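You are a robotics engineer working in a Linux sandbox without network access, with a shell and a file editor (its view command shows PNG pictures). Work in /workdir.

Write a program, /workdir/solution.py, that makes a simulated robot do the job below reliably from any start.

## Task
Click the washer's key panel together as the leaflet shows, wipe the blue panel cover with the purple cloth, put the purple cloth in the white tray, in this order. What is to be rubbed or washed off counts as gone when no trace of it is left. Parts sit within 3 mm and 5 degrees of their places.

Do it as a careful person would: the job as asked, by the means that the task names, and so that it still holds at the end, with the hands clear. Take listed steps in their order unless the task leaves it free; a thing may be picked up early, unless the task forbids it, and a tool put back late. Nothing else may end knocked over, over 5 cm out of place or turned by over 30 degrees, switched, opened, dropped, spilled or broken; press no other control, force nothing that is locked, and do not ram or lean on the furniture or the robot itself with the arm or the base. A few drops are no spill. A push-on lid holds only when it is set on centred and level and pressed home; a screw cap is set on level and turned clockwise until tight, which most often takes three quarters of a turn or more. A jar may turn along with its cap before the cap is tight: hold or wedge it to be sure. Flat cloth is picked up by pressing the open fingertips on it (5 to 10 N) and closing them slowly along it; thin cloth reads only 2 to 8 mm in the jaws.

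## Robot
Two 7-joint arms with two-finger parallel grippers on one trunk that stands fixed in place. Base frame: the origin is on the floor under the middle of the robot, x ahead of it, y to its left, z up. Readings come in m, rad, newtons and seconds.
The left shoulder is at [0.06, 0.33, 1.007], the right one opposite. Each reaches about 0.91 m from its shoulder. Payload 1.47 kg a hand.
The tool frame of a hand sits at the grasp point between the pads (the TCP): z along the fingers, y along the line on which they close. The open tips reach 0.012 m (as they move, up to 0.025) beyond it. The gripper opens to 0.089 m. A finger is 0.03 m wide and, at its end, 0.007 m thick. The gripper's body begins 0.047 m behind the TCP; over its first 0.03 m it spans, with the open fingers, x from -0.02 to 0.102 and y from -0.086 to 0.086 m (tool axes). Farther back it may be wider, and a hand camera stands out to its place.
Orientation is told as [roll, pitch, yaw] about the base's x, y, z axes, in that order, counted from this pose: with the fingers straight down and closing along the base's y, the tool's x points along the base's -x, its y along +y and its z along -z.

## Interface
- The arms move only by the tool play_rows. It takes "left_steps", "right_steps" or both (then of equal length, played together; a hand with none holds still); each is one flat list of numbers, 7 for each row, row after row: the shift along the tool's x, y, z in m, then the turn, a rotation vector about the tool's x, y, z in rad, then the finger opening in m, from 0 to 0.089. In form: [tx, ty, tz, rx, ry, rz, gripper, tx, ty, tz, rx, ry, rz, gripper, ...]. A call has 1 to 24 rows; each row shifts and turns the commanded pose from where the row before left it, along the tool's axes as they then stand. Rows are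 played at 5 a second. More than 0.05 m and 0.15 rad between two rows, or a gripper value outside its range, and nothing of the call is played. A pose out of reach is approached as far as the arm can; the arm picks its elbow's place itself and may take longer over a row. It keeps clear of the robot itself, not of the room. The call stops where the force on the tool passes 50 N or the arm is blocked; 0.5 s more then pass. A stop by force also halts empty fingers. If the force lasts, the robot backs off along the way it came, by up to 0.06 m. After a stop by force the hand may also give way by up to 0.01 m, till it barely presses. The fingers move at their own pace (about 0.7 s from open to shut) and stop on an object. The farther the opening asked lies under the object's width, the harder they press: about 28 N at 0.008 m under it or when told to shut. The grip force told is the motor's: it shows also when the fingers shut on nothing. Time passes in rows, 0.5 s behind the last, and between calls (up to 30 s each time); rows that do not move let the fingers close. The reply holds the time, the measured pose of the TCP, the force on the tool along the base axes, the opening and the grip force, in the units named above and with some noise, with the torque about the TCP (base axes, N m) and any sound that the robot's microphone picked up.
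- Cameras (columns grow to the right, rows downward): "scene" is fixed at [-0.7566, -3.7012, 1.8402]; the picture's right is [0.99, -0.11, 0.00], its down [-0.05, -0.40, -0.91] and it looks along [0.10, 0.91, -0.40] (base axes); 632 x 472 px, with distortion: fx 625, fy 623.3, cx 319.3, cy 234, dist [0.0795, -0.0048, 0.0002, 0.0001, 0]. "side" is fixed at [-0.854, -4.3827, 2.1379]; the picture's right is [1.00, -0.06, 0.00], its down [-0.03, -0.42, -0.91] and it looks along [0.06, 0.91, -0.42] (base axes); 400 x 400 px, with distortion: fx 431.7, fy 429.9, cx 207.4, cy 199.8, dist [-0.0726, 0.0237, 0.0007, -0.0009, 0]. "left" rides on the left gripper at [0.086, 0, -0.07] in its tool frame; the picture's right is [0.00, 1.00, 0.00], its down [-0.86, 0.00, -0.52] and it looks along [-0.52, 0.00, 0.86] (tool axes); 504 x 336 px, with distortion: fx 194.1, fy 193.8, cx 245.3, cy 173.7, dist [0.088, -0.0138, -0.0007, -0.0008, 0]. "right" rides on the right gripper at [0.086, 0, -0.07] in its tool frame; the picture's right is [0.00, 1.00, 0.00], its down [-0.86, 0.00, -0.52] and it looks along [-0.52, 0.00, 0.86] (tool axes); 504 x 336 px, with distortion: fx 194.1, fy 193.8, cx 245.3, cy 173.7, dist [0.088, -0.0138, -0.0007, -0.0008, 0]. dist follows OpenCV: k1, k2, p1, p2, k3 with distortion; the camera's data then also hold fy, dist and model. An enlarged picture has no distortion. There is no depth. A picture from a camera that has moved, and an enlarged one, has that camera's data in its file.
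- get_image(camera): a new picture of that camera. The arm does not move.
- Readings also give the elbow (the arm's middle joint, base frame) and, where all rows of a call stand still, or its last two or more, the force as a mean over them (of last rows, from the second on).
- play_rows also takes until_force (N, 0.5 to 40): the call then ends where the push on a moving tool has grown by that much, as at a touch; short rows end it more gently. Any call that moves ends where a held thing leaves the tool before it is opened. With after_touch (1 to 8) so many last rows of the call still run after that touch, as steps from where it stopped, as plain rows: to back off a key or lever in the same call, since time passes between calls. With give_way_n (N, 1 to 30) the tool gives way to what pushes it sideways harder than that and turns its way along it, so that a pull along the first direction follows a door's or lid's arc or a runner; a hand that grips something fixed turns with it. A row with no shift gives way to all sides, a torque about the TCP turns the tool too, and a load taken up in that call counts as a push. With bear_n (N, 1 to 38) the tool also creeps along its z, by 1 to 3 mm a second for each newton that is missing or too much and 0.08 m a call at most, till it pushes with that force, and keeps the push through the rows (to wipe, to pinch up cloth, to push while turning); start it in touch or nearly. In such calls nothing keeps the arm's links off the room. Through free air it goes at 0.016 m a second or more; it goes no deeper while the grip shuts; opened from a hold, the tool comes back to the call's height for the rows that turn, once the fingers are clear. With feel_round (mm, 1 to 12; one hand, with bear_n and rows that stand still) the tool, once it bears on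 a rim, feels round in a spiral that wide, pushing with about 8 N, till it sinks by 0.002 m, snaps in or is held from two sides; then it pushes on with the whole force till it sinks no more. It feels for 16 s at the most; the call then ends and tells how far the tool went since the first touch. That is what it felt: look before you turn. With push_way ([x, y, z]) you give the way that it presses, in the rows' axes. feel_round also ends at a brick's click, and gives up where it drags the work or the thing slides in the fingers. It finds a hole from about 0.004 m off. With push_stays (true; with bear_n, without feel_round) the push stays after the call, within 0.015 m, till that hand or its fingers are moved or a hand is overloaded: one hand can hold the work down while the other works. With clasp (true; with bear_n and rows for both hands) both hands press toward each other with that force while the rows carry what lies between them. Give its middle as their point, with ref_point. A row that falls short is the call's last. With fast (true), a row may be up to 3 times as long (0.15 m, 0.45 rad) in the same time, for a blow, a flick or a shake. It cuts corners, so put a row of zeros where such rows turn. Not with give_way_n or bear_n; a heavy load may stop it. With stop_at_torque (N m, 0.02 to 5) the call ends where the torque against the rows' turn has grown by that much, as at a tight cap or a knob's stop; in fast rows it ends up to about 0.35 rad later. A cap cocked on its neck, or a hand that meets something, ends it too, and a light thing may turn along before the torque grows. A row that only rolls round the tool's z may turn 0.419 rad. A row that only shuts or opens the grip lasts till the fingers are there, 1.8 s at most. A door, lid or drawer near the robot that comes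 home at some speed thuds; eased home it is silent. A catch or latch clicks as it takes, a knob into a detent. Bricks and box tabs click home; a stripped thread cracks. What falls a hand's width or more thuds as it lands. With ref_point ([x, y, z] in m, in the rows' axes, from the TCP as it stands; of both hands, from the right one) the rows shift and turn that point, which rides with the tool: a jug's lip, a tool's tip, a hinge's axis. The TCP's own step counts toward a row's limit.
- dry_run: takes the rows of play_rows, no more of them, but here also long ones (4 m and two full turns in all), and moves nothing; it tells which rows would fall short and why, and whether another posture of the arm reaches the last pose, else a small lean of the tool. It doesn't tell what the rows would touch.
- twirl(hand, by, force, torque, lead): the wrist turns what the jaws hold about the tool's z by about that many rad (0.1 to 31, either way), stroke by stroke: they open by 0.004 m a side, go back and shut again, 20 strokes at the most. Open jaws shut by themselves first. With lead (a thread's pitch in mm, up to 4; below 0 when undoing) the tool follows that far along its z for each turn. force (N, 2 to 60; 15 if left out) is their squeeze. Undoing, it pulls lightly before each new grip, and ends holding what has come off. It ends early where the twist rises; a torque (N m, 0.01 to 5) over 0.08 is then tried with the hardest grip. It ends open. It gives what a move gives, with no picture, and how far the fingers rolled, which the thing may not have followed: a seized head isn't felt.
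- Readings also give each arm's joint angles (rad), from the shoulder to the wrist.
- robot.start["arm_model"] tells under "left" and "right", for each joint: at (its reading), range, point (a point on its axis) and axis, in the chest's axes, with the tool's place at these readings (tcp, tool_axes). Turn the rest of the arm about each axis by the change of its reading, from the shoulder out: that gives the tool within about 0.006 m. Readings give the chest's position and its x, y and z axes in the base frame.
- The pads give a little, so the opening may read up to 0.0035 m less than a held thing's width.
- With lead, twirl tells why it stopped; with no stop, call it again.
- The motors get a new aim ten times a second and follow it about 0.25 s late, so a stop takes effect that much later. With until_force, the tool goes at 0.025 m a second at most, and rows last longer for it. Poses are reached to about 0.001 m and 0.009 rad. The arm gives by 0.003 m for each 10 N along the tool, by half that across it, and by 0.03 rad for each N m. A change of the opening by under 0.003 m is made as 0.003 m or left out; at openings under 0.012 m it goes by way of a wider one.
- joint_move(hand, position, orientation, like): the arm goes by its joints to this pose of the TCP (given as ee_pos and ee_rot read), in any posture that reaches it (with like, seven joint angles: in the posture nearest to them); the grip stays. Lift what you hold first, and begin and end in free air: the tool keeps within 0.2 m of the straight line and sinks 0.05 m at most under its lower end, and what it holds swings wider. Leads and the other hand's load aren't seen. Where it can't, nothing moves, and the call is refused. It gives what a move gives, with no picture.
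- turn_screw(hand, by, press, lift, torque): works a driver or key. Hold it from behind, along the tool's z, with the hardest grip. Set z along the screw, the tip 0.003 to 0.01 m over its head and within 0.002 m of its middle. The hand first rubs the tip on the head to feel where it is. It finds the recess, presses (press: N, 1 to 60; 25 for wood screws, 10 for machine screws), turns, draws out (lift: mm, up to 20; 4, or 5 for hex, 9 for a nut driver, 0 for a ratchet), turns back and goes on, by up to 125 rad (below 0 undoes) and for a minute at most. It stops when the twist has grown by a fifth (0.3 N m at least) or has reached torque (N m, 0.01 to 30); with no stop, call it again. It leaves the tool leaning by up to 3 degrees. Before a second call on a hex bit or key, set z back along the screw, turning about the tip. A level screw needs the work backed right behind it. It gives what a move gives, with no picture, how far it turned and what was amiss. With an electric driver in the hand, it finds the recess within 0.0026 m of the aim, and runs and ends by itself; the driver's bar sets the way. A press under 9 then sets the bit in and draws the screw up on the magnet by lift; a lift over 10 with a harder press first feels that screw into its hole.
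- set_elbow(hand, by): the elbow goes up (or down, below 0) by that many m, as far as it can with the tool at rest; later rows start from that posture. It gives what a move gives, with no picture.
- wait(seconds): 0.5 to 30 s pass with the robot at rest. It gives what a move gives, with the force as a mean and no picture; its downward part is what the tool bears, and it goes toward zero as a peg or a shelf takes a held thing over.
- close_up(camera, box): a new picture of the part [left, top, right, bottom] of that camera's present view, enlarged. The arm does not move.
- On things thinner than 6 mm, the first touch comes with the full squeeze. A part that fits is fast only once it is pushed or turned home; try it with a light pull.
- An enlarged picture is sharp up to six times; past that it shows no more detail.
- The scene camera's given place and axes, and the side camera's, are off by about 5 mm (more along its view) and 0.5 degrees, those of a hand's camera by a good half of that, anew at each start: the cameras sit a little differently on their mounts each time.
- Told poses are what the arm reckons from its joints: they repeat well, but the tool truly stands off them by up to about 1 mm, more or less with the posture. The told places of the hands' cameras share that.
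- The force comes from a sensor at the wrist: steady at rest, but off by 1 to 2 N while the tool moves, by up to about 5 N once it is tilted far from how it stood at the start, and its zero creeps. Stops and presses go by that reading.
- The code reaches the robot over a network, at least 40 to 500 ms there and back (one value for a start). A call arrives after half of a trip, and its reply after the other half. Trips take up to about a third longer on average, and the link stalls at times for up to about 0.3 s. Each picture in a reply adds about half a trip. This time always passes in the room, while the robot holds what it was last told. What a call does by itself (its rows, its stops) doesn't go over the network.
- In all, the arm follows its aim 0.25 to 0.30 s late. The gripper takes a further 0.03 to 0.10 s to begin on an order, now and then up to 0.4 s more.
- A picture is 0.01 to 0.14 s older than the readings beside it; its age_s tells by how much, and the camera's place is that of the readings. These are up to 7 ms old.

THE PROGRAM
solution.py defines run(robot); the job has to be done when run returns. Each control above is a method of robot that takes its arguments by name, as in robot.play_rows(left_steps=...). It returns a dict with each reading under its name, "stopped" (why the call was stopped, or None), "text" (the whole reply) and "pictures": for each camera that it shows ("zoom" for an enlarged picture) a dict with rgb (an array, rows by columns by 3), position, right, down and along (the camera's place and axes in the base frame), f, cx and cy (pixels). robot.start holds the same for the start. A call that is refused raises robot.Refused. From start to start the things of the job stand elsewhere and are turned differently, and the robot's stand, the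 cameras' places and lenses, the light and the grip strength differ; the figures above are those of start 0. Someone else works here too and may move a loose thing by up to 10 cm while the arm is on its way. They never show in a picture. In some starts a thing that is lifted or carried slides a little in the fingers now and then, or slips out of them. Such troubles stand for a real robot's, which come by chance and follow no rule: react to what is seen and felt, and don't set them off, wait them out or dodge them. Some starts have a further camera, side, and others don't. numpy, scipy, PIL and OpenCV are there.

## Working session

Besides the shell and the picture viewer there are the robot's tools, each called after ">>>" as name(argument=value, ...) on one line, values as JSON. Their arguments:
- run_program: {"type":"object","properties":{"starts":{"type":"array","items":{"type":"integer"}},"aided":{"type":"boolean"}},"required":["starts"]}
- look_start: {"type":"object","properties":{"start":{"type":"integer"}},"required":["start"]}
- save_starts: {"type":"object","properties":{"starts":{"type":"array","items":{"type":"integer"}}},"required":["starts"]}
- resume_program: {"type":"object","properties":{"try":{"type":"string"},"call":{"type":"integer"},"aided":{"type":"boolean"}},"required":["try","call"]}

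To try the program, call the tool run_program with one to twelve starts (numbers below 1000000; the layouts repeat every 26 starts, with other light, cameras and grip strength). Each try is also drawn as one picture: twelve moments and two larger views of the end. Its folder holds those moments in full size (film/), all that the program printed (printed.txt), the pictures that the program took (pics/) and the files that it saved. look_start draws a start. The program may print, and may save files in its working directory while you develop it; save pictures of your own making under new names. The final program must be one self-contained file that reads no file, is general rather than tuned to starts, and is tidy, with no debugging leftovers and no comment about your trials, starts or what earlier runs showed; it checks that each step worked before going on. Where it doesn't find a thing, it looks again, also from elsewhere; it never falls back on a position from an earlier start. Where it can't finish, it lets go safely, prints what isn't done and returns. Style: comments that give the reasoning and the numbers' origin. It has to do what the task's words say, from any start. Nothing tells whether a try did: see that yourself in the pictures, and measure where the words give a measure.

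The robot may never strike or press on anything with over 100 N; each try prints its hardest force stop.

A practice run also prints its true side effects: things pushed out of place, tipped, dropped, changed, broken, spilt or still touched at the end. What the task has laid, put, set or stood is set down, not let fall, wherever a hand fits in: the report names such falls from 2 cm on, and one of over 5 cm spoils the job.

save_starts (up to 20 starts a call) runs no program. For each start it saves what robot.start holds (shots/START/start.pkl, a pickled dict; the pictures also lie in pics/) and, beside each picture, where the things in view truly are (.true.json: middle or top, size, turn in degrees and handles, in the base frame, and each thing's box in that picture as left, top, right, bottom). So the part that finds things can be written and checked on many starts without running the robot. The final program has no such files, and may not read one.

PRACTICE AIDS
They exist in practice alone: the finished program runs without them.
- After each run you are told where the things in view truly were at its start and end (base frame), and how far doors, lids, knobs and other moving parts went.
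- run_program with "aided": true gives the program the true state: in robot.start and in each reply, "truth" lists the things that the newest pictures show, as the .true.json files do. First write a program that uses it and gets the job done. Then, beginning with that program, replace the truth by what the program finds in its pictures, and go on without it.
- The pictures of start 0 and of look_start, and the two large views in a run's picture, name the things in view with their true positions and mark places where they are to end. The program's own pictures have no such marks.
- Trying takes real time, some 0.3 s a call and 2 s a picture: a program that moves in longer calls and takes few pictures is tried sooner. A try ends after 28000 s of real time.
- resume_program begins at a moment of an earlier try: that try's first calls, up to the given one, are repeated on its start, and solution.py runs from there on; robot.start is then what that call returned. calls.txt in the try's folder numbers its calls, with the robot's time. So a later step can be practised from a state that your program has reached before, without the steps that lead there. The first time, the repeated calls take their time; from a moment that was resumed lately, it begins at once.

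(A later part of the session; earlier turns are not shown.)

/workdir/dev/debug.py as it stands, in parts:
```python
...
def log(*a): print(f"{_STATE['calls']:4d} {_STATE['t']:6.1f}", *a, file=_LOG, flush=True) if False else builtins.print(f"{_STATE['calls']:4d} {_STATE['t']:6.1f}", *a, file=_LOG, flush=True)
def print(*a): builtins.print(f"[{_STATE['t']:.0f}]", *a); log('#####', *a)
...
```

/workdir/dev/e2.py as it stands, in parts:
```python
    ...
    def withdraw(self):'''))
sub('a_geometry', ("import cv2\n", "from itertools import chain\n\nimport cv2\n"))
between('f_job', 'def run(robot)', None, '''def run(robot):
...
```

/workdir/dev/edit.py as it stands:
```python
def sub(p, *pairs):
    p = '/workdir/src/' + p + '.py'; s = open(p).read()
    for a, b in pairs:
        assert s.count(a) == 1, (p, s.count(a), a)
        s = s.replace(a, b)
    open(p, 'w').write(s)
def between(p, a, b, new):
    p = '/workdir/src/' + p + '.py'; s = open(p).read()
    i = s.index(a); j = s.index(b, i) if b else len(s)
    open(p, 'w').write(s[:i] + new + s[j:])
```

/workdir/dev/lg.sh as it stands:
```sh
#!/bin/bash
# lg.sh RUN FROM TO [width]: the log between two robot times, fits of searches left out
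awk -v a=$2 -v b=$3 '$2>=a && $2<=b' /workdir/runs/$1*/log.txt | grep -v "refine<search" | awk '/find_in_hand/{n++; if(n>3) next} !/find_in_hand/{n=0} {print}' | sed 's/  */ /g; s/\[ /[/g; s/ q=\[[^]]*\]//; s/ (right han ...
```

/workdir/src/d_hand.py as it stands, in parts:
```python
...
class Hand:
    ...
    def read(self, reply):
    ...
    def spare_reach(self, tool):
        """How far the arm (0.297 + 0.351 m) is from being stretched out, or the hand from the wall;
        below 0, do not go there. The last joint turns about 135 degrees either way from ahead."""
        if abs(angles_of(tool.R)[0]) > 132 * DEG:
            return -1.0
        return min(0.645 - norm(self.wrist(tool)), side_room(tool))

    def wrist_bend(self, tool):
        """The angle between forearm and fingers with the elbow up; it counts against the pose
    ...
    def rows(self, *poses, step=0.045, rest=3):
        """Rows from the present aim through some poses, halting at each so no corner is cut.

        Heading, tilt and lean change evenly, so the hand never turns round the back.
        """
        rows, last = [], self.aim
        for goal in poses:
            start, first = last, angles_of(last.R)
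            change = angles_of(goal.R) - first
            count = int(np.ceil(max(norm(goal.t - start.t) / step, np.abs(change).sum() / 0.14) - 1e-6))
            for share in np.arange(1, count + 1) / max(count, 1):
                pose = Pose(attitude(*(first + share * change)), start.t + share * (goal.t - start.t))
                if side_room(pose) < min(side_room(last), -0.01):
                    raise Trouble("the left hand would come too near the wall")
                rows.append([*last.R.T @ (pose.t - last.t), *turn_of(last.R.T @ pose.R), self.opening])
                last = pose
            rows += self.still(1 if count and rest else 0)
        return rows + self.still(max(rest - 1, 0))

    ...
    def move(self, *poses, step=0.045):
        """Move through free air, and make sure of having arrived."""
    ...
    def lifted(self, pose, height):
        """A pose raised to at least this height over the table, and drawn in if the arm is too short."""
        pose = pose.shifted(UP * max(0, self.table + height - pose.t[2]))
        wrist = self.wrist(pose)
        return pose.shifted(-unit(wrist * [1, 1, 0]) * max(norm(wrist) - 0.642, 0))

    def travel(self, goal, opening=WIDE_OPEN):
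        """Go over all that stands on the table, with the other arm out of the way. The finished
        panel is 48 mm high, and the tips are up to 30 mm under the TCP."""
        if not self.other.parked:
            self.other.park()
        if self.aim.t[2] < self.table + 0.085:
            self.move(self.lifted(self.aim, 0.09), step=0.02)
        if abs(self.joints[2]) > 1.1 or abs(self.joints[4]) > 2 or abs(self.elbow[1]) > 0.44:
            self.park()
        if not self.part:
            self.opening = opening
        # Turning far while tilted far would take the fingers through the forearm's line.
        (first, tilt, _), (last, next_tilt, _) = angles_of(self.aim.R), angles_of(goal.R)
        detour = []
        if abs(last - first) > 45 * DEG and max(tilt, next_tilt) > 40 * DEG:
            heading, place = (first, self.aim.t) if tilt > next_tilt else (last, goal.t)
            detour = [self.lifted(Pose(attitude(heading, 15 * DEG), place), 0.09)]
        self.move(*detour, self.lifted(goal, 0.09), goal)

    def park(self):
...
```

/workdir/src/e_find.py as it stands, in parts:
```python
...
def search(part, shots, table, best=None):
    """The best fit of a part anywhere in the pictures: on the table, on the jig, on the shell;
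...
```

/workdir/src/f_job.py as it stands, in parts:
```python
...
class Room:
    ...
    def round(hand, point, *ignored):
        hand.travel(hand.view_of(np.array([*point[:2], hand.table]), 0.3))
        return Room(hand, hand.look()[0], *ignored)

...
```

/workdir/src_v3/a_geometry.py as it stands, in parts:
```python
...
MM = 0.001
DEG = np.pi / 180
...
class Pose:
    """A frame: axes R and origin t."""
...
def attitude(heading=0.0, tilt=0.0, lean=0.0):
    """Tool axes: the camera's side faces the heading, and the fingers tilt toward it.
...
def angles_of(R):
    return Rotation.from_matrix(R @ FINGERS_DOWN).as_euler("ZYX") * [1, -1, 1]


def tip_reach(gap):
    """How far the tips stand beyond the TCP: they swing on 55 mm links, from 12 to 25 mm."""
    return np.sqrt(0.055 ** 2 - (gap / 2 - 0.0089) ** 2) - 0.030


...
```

```bash
cd /workdir && cat > dev/e52.py <<'EOF'
from edit import *
sub('a_geometry', ('''def tip_reach(gap):''', '''def blend(start, goal, share):
    """A tool pose on the way. Heading, tilt and lean change evenly, so it never turns round the back."""
    angles = (1 - share) * angles_of(start.R) + share * angles_of(goal.R)
    return Pose(attitude(*angles), (1 - share) * start.t + share * goal.t)


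def tip_reach(gap):'''))
sub('d_hand', ('''        """Rows from the present aim through some poses, halting at each so no corner is cut.

        Heading, tilt and lean change evenly, so the hand never turns round the back.
        """
''', '''        """Rows from the present aim through some poses, halting at each so no corner is cut."""
'''), ('''            start, first = last, angles_of(last.R)
            change = angles_of(goal.R) - first
''', '''            start, change = last, angles_of(goal.R) - angles_of(last.R)
'''), ('''                pose = Pose(attitude(*(first + share * change)), start.t + share * (goal.t - start.t))
''', '''                pose = blend(start, goal, share)
'''), ('''        # Turning far while tilted far would take the fingers through the forearm's line.
        (first, tilt, _), (last, next_tilt, _) = angles_of(self.aim.R), angles_of(goal.R)
        detour = []
        if abs(last - first) > 45 * DEG and max(tilt, next_tilt) > 40 * DEG:
            heading, place = (first, self.aim.t) if tilt > next_tilt else (last, goal.t)
            detour = [self.lifted(Pose(attitude(heading, 15 * DEG), place), 0.09)]
        self.move(*detour, self.lifted(goal, 0.09), goal)
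''', '''        # A wide turn may take tilted fingers through the forearm's line. The arm avoids that by
        # swinging its elbow out, as far as the wall; so such a turn is made with the fingers down.
        ends = self.aim, self.lifted(goal, 0.09)
        headings, detour = [angles_of(end.R)[0] for end in ends], []
        if np.ptp(headings) > 45 * DEG and min(self.wrist_bend(blend(*ends, i / 6)) for i in range(1, 6)) < 0.3:
            detour = [self.lifted(Pose(attitude(heading, 8 * DEG), end.t), 0.09)
                      for heading, end in zip(headings, ends)]
        self.move(*detour, ends[1], goal)
'''))
EOF
cd dev && python e52.py && cd .. && cat > dev/t36.py <<'EOF'
exec(open('/workdir/dev/lib.py').read())
import re, collections
class H(Hand):
    def __init__(s, o): s.shoulder = np.array([0.06, 0.33 * o, 1.007]); s.table = 0.74
def num(l, k): return np.array([float(x) for x in re.search(k + r'=\[([^]]*)\]', l).group(1).split()])
out = collections.defaultdict(list)
for d in sorted(glob.glob('/workdir/runs/049_*') + glob.glob('/workdir/runs/053_*')):
  for side, o in (('L', 1), ('R', -1)):
    prev = None; h = H(o)
    for l in open(d + '/log.txt'):
        w = l.split()
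        if len(w) > 3 and w[2] == side and ' e=' in l:
            cur = Pose(attitude(*num(l, ' a') * DEG), num(l, ' p') * MM)
            if prev and w[3].startswith('travel') and 'park' not in pw[3] and int(w[0]) - int(pw[0]) < 5:
                ends = prev, h.lifted(cur, 0.09); hs = [angles_of(e.R)[0] for e in ends]
                b = min(h.wrist_bend(blend(*ends, i / 6)) for i in range(1, 6))
                old = np.ptp(hs) > 45 * DEG and max(angles_of(e.R)[1] for e in ends) > 40 * DEG
                if np.ptp(hs) > 45 * DEG and b < 0.3:
                    det = [ends[0]] + [h.lifted(Pose(attitude(a, 8 * DEG), e.t), 0.09) for a, e in zip(hs, ends)] + [ends[1]]
                    nb = min(h.wrist_bend(blend(det[1], det[2], i / 6)) for i in range(7))
                    out[side, w[3], 'new', old].append((b, nb, min(h.spare_reach(p) for p in det[1:3])))
                elif old: out[side, w[3], 'dropped', old].append((b, b, 0))
            prev, pw = cur, w
for k, v in sorted(out.items()): print(k, len(v), np.min(v, 0).round(3))
EOF
python dev/t36.py
```

```text
('L', 'travel<calibrate', 'new', np.False_) 23 [0.2  0.68 0.12]
('L', 'travel<find', 'new', np.False_) 46 [-0.04  0.57  0.03]
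('L', 'travel<measure_shell', 'new', np.False_) 13 [0.17 0.68 0.02]
('L', 'travel<move_display', 'dropped', np.True_) 1 [0.61 0.61 0.  ]
('L', 'travel<move_display', 'new', np.True_) 1 [-0.06  0.74  0.08]
('L', 'travel<round', 'dropped', np.True_) 1 [0.47 0.47 0.  ]
('L', 'travel<round', 'new', np.False_) 1 [0.27 0.8  0.07]
('L', 'travel<round', 'new', np.True_) 1 [0.03 0.74 0.09]
('L', 'travel<survey', 'new', np.False_) 2 [0.2  0.68 0.14]
('R', 'travel<find', 'new', np.False_) 7 [0.04 0.62 0.05]
('R', 'travel<move_display', 'new', np.True_) 1 [0.18 0.75 0.1 ]
```

```bash
cd /workdir && dev/lg.sh 053_start89 327 460 215 | grep -v -E "PIC|travel<survey|travel<find|park<" | sed 's/ moved.*share/ share/; s/ e=[-0-9.]*//' | head -60
```

```text
 170 327.0 L carry<fit_cover n=4 p=[723.7 76.6 811.7] a=[-89.1 30.1 -0. ] d=[-0.6 0.3 -0.4] gap=0.0 F=[-0.5 -0.3 0.2]
 170 327.0 ##### the blue cover slipped out of the fingers
 171 328.7 L withdraw<insist n=5 p=[724.3 76.6 829. ] a=[-89.1 30.1 -0. ] d=[0. 0.3 -0.4] gap=0.0 F=[-0.5 -0.2 0.3]
 172 332.5 L travel<measure_shell n=15 p=[723.9 51.6 849.8] a=[0.2 31.1 -0.1] d=[0.5 0.6 0.1] gap=88.7 F=[-0.6 -0.2 0.2]
 175 332.5 fit shell measure_shell<fit_cover [760.9 50.9 750.1] [-0.1 -0.1 -89.7] share 0.98 lost 0 n 851
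 181 340.2 fit cover refine<find [561.3 13. 738.7] [0. 0. -86.3] share 0.00 lost 6 n 0
 189 372.7 fit cover refine<find [710.2 41.5 750.1] [22.5 0.1 -89.7] share 0.90 lost 0 n 973
 190 376.0 L take<pick_up n=9 p=[690. 73.9 797.4] a=[-102.2 27.3 25.5] d=[-0.2 -0.2 -0.8] gap=74.7 F=[-0.4 -0.4 0.5]
 191 377.9 L touch<take n=6 p=[699.4 73.7 777.3] a=[-102.1 27.3 25.5] d=[0.1 -0.4 1.7] gap=75.3 F=[-1.8 -0.1 3.8]
 192 379.1 L take<pick_up n=2 p=[699.4 73.7 777.2] a=[-102.1 27.4 25.4] d=[0.1 -0.4 1.6] gap=75.3 F=[-1.6 0. 3.8]
 193 385.4 L jaws<take n=4 p=[700.7 74.1 778.9] a=[-102.5 27.2 26.3] d=[1.4 0. 3.3] gap=60.1 F=[-1.6 0.1 5.7]
 194 387.6 L jaws<take n=4 p=[700.6 74.1 778.7] a=[-102.4 27.2 26.3] d=[1.3 0. 3.1] gap=74.4 F=[-1. -0.2 -0.2]
 194 387.6 ##### the jaws did not close on the blue cover
 195 390.1 L withdraw<insist n=9 p=[699.4 74.1 829.1] a=[-102.1 27.3 25.5] d=[0.1 0. -0.3] gap=74.4 F=[-0.6 -0.3 0.3]
 196 394.9 L travel<measure_shell n=20 p=[723.9 51.1 850.3] a=[-0.1 30.9 0.1] d=[0.3 0.2 0.5] gap=88.3 F=[-0.4 -0.3 0.2]
 199 394.9 fit shell measure_shell<fit_cover [761. 50.8 751. ] [0.2 0. -89.7] share 0.79 lost 6 n 687
 205 401.9 fit cover refine<find [711.9 41. 749.8] [21.8 0.1 -89.7] share 0.92 lost 0 n 991
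 206 406.4 L travel<round n=15 p=[673.9 41.1 935.1] a=[0. 31. 0.1] d=[-1. 0.1 0. ] gap=88.3 F=[-0.7 -0.3 0.4]
 208 409.2 L travel<feel_for n=8 p=[707.5 52.6 802.2] a=[0.1 30.4 0.1] d=[0. -0.4 -0.1] gap=0.0 F=[-0.5 -0.4 0.4]
 209 410.2 L feel_for<drag n=1 p=[707.5 52.6 802.4] a=[0.1 30.4 0.1] d=[0. -0.2 0.2] gap=0.0 F=[-0.4 -0.3 0.2]
 210 413.2 L touch<feel_for n=22 p=[707.6 52.3 792.1] a=[0.1 30.4 0.1] d=[0. 0. 0.] gap=0.0 F=[-0.5 -0.4 0.5] stopped in row 11
 211 414.5 L feel_for<drag n=3 p=[707.6 52.3 792.1] a=[0.1 30.4 0.1] d=[0. 0. 0.] gap=0.0 F=[-0.7 -0.4 0.3]
 212 416.3 L bear<drag n=5 p=[707.5 52.4 792. ] a=[0.1 30.6 -0.1] d=[1.1 -0.4 3.6] gap=0.0 F=[-0.6 -0.2 4.6]
 213 418.4 L drag<slide_clear n=7 p=[701.1 52.4 789.5] a=[0.1 30.4 -0.1] d=[1.6 -0.4 3.9] gap=0.0 F=[-0.8 1.1 4.9]
 214 419.9 L bear<drag n=4 p=[701.1 52.4 789.5] a=[0.1 30.4 -0.1] d=[1.4 -0.3 3.2] gap=0.0 F=[-0.3 0.7 3.9]
 215 422.1 L drag<slide_clear n=7 p=[693.8 52.8 786.5] a=[0.1 30.4 -0.1] d=[1.1 0.2 3. ] gap=0.0 F=[-0.7 0.1 4.2]
 216 423.3 L bear<drag n=2 p=[693.8 52.8 786.5] a=[0.1 30.4 -0.1] d=[1.1 0.2 3. ] gap=0.0 F=[-0.8 0.1 4.1]
 217 425.4 L drag<slide_clear n=7 p=[686.1 52.7 783.5] a=[-0. 30.4 -0.1] d=[0.3 0.1 2.8] gap=0.0 F=[0. -0.7 3.5]
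 218 427.0 L bear<drag n=4 p=[685.9 52.7 783.4] a=[-0. 30.4 -0.2] d=[0.3 0. 3.3] gap=0.0 F=[0. -0.7 4. ]
 219 429.1 L drag<slide_clear n=7 p=[679. 52.4 780.5] a=[-0. 30.4 -0.1] d=[0.4 -0.3 3.2] gap=0.0 F=[-0.9 -0.5 3.7]
 220 430.9 L rise<slide_clear n=5 p=[678.1 52.6 797.1] a=[0.1 30.2 0. ] d=[-0.5 -0.1 -0.2] gap=0.0 F=[-0.7 -0.3 0. ]
 220 430.9 ##### the blue cover had to be slid clear first
 221 433.0 L withdraw<insist n=7 p=[678.5 52.8 829.2] a=[0.1 30.2 0. ] d=[0.1 0.2 -0.2] gap=0.0 F=[-0.3 -0.5 0.4]
 222 434.8 L travel<measure_shell n=5 p=[723.1 51.1 849.9] a=[-0.5 31. 0.1] d=[-0.5 0.2 0.1] gap=88.7 F=[-0.7 -0.5 0.2]
 225 434.8 fit shell measure_shell<fit_cover [760.9 51. 751.1] [0.2 -0. -89.7] share 0.79 lost 6 n 688
 231 441.8 fit cover refine<find [711.9 41. 750.1] [21.8 0.2 -89.7] share 0.85 lost 0 n 917
 232 445.0 L take<pick_up n=8 p=[692.1 73.6 798.4] a=[-101.7 27.7 24.6] d=[-0.2 0.1 -0.1] gap=74.7 F=[-0.3 -0.4 0.6]
 233 447.0 L touch<take n=6 p=[701.4 73.5 776.8] a=[-101.7 27.7 24.6] d=[0.2 -0.1 0.6] gap=74.7 F=[-1.3 -0.6 1.7]
 234 448.1 L take<pick_up n=2 p=[701.4 73.5 776.8] a=[-101.7 27.8 24.5] d=[0.2 -0.1 0.6] gap=74.7 F=[-0.6 -1.4 2. ]
 235 454.4 L jaws<take n=4 p=[702. 74.2 778.2] a=[-101.7 27.7 24.9] d=[0.8 0.6 2. ] gap=60.5 F=[-0.1 0.2 4. ]
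 236 456.2 L jaws<take n=4 p=[701. 73.5 776.6] a=[-101.8 27.7 24.8] d=[-0.2 -0.1 0.4] gap=74.4 F=[0. 0.1 1.7]
 236 456.2 ##### the jaws did not close on the blue cover
 237 458.7 L withdraw<insist n=9 p=[701.2 73.9 829.3] a=[-101.8 27.7 24.9] d=[0. 0.3 -0.1] gap=74.4 F=[-0.7 -0.5 0.4]
```

```bash
cd /workdir && grep -E "fit shell measure|jaws<take|fit cover refine<find" runs/053_start89/log.txt | sed 's/  */ /g; s/\[ /[/g; s/ moved.*share/ share/; s/ q=.*//; s/ d=[^]]*\]//' | awk '$2>450' | grep -v "gap=7" | awk '{k=$1} k!=p{if(l)print l} {l=$0;p=k} END{print l}' | cut -c1-130 | head -30; cat runs/0{42,49,53}_*/log.txt | grep -E "(carry|touch)<(fit_|lower|move_|insert)" | grep -o "gap=[0-9.]*" | sort | uniq -c | sort -k2.5n | awk '{printf "%s(%s) ", substr($2,5), $1}'
```

```text
 235 454.4 L jaws<take n=4 p=[702. 74.2 778.2] a=[-101.7 27.7 24.9] gap=60.5 F=[-0.1 0.2 4. ]
 241 463.5 fit shell measure_shell<fit_cover [761. 51.4 750.9] [0. -0.2 -89.7] share 0.81 lost 6 n 709
 247 470.5 fit cover refine<find [711.6 41. 750.1] [22. 0.2 -89.7] share 0.92 lost 0 n 994
 267 504.0 fit shell measure_shell<fit_cover [761. 51.2 751.2] [0.2 -0. -89.7] share 0.76 lost 6 n 661
 273 511.2 fit cover refine<find [712.4 41. 750.6] [22.4 0.2 -89.7] share 0.95 lost 0 n 1021
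 277 524.2 L jaws<take n=4 p=[702.1 74.3 777.9] a=[-101.8 27.3 25.5] gap=60.1 F=[-0.6 -0.4 4.2]
 283 533.2 fit shell measure_shell<fit_cover [762.3 51.8 750.9] [0.1 -0.3 -89.6] share 0.77 lost 6 n 670
 289 540.3 fit cover refine<find [712. 41.2 750. ] [21.7 0.2 -89.8] share 0.94 lost 0 n 1018
 309 573.1 fit shell measure_shell<fit_cover [762.2 51.1 751. ] [-0.1 -0.1 -89.6] share 0.70 lost 6 n 614
 315 580.2 fit cover refine<find [711.9 40.8 749.8] [21.8 0. -89.7] share 0.91 lost 0 n 984
 319 592.7 L jaws<take n=4 p=[702.7 73.8 778.4] a=[-101.9 27.7 25. ] gap=60.1 F=[-1.2 0.6 5.4]
 325 602.2 fit shell measure_shell<fit_cover [761.6 51.4 750.3] [0. -0.1 -89.8] share 0.74 lost 5 n 643
 331 609.3 fit cover refine<find [711.5 41.3 750.8] [22.5 0.3 -89.7] share 0.95 lost 0 n 1025
 351 643.1 fit shell measure_shell<fit_cover [761.6 51.5 750.8] [0. -0.1 -89.8] share 0.73 lost 6 n 640
 359 656.9 fit cover refine<find [712.5 41.2 750.8] [22.7 0.2 -89.7] share 0.95 lost 0 n 1027
 363 669.7 L jaws<take n=4 p=[702.2 74. 777.8] a=[-102.1 27. 25.6] gap=60.1 F=[-2.9 0.8 5.7]
 369 679.2 fit shell measure_shell<fit_cover [762. 51.8 750.8] [0. -0.2 -89.7] share 0.73 lost 6 n 638
 375 686.4 fit cover refine<find [711.2 41.7 751. ] [22.8 0.4 -89.7] share 0.90 lost 0 n 979
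 395 719.7 fit shell measure_shell<fit_cover [762.2 51.7 750.7] [0. -0.2 -89.7] share 0.72 lost 6 n 624
 401 726.8 fit cover refine<find [711.8 41.4 750. ] [22. 0.2 -89.7] share 0.96 lost 0 n 1041
 405 739.4 L jaws<take n=4 p=[701.6 74. 778.4] a=[-101.9 27.3 25.1] gap=60.1 F=[0.1 -0.1 3.7]
 411 748.4 fit shell measure_shell<fit_cover [761.1 51.4 751.1] [0.2 -0. -89.7] share 0.72 lost 6 n 630
 417 755.5 fit cover refine<find [711.7 40.8 749.1] [21.4 -0. -89.7] share 0.91 lost 0 n 987
 437 788.2 fit shell measure_shell<fit_cover [761. 51.6 750.7] [-0. -0.2 -89.7] share 0.69 lost 6 n 599
 443 795.3 fit cover refine<find [711.8 41. 750.2] [21.7 0.2 -89.7] share 0.97 lost 0 n 1037
 447 807.8 L jaws<take n=4 p=[701.8 73.7 778.2] a=[-101.9 27.5 24.7] gap=60.1 F=[0.1 -0.3 3.2]
 453 816.8 fit shell measure_shell<fit_cover [761.5 51.3 751. ] [0.2 -0.1 -89.7] share 0.76 lost 6 n 660
 459 823.8 fit cover refine<find [711.6 40.9 749.9] [21.7 0.1 -89.7] share 0.96 lost 0 n 1036
20.1(1) 26.0(1) 26.5(1) 28.2(1) 28.3(1) 29.0(1) 29.3(1) 35.0(1) 35.2(1) 57.3(1) 63.7(1) 64.3(1) 64.5(1) 8.1(1) 19.1(2) 19.2(2) 21.8(2) 22.4(2) 34.7(2) 34.9(2) 64.4(2) 7.9(2) 26.3(3) 57.0(3) 63.6(3) 26.4(4) 29.1(4) 35.3(5) 56.7(7) 34.8(8) 21.9(9) 57.1(9) 56.9(10) 19.7(12) 56.8(12) 57.2(13) 19.4(14) 28.0(17) 22.1(21) 27.9(22) 22.0(34) 28.1(57) 0.0(59) 19.5(79) 19.6(221) 
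```

```bash
cd /workdir && dev/lg.sh 053_start92 202 292 215 | grep -v -E "travel<survey|travel<find|park<|withdraw" | sed 's/ moved.*share/ share/; s/ e=[-0-9.]*//' | head -34
```

```text
 135 205.0 L travel<measure_header n=5 p=[761. 206.9 863.1] a=[-90. 20. -0.3] d=[0.2 0.2 -0.1] gap=88.9 F=[-0.5 -0.3 0.2]
 137 205.0 PIC 35 left measure_header<fit_display [(332, 504)]
 137 205.0 fit board measure_header<fit_display [761.2 47.1 759.7] [-0.1 0. -89.9] share 0.61 lost 1 n 267
 140 207.1 PIC 36 left find<see_display [(332, 504)]
 143 209.2 PIC 37 left find<see_display [(332, 504)]
 143 209.2 fit display refine<find [764.7 152. 765.3] [23.6 0. -89.9] share 0.25 lost 7 n 218
 146 214.4 PIC 38 left find<see_display [(332, 504)]
 149 216.5 PIC 39 left find<see_display [(332, 504)]
 149 216.5 fit display refine<find [746. 139.4 771.2] [-38. -0.5 -90.1] share 0.94 lost 0 n 826
 150 221.4 L travel<feel_for n=18 p=[754.9 139.5 818.1] a=[-0.1 29.9 0.3] d=[-0.2 0.1 -0.6] gap=49.9 F=[0.7 -0.8 -0.4]
 151 222.2 L feel_for<drag n=1 p=[755. 139.4 818.2] a=[-0.1 29.9 0.3] d=[-0. -0.1 -0.2] gap=49.9 F=[0.5 -0.8 -0.4]
 152 225.8 L touch<feel_for n=22 p=[756. 139.8 806.7] a=[-0.1 29.9 0.3] d=[0. 0. 0.] gap=49.9 F=[0.6 -0.7 -0.3] stopped in row 15
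 153 227.1 L feel_for<drag n=3 p=[755.1 139.7 807.1] a=[-0.1 29.9 0.3] d=[-0.9 -0.1 0.4] gap=49.9 F=[0.6 -0.5 0.4]
 154 228.7 L bear<drag n=5 p=[755.4 139.7 806.6] a=[0.1 30.1 0.1] d=[0.4 -0.4 3. ] gap=49.9 F=[1.1 0.2 3.2]
 155 230.8 L drag<fit_display n=7 p=[759.7 144.6 803.3] a=[-0.1 29.9 0.3] d=[-0.8 -0.2 -0.3] gap=49.9 F=[0.5 -0.6 -0.2]
 156 232.5 L bear<drag n=5 p=[760. 144.7 802.8] a=[0.1 30.1 0.1] d=[0.7 -0.4 2.9] gap=49.9 F=[1.3 -0.2 2.6]
 157 234.5 L drag<fit_display n=7 p=[764.1 149.7 800. ] a=[-0.1 29.9 0.3] d=[-0.7 -0.1 0.1] gap=49.9 F=[0.6 -0.6 -0.6]
 158 236.2 L bear<drag n=5 p=[762.8 150.2 795.1] a=[-0.1 29.9 0.3] d=[-0.6 0.1 -0.7] gap=49.9 F=[0.5 -0.5 -0.3]
 159 238.3 L drag<fit_display n=7 p=[768.4 154.7 795.7] a=[-0.1 29.9 0.3] d=[-0.5 -0.1 -0.1] gap=49.9 F=[0.6 -0.5 -0.5]
 160 243.5 L wiggle<fit_display n=23 p=[765.1 154.8 792.7] a=[-0.1 29.9 0.3] d=[-0.8 -0.3 -0.1] gap=49.9 F=[0.5 -0.7 -0.6]
 161 245.0 L wiggle<fit_display n=4 p=[764.1 154.8 792.7] a=[-0.1 29.9 0.3] d=[-1. 0. 0.] gap=49.9 F=[0.7 -0.7 -0.6]
 162 246.7 L rise<fit_display n=5 p=[764. 154.9 812.3] a=[-0.1 29.9 0.3] d=[-1.1 0.1 -0.4] gap=49.9 F=[0.7 -0.6 -0.5]
 162 246.7 ##### the display lay beside its header and had to be slid on
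 164 252.2 L travel<measure_header n=16 p=[760.6 206.2 863.2] a=[-90.1 20. 0.1] d=[-0.3 -0.3 0.1] gap=88.9 F=[-0.4 -0.4 -0.1]
 166 252.2 PIC 40 left measure_header<fit_display [(332, 504)]
 166 252.2 fit board measure_header<fit_display [761.2 47.3 759.8] [-0.1 0. -90. ] share 0.65 lost 0 n 282
 169 254.3 PIC 41 left find<see_display [(332, 504)]
 172 256.4 PIC 42 left find<see_display [(332, 504)]
 172 256.4 fit display refine<find [742. 140.1 773.2] [-50.8 -0.7 -90.1] share 0.88 lost 0 n 771
 173 261.2 L travel<feel_for n=18 p=[753.1 140.3 819.5] a=[0.1 30. -0.3] d=[0.1 0.1 0.7] gap=49.9 F=[0.4 -0.5 -0.5]
 174 262.1 L feel_for<drag n=1 p=[753.1 140.2 819.5] a=[0.1 30. -0.3] d=[0.1 -0.1 0.4] gap=49.9 F=[0.7 -0.6 -0.6]
 175 265.7 L touch<feel_for n=22 p=[753.7 140.2 806.1] a=[-0. 30. -0.2] d=[0. 0. 0.] gap=49.9 F=[1.2 -0.7 0.2] stopped in row 15
 176 267.0 L feel_for<drag n=3 p=[753.7 140.2 806.4] a=[0.1 30. -0.3] d=[0. 0. 0.3] gap=49.9 F=[0.6 -0.5 -0.1]
 177 268.7 L bear<drag n=5 p=[753.3 140.4 806.1] a=[-0. 30.3 -0.3] d=[0.7 -0.1 3.4] gap=49.9 F=[1.8 -1.2 2.6]
```

```bash
cd /workdir && wc -l src/*.py && ls runs | tail -15 && cat build.sh
```

```text
  151 src/a_geometry.py
  315 src/b_vision.py
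   97 src/c_parts.py
  390 src/d_hand.py
  277 src/e_find.py
  604 src/f_job.py
 1834 total
049_start86
049_start87
050_start66
051_start71
052_start66
053_start88
053_start89
053_start90
053_start91
053_start92
053_start93
053_start94
053_start95
053_start96
053_start97
#!/bin/bash
# build.sh [extra files...]: concatenate the source parts into solution.py
cd /workdir; cat src/*.py "$@" > solution.py; python -m py_compile solution.py && echo built $(wc -l < solution.py) lines
```

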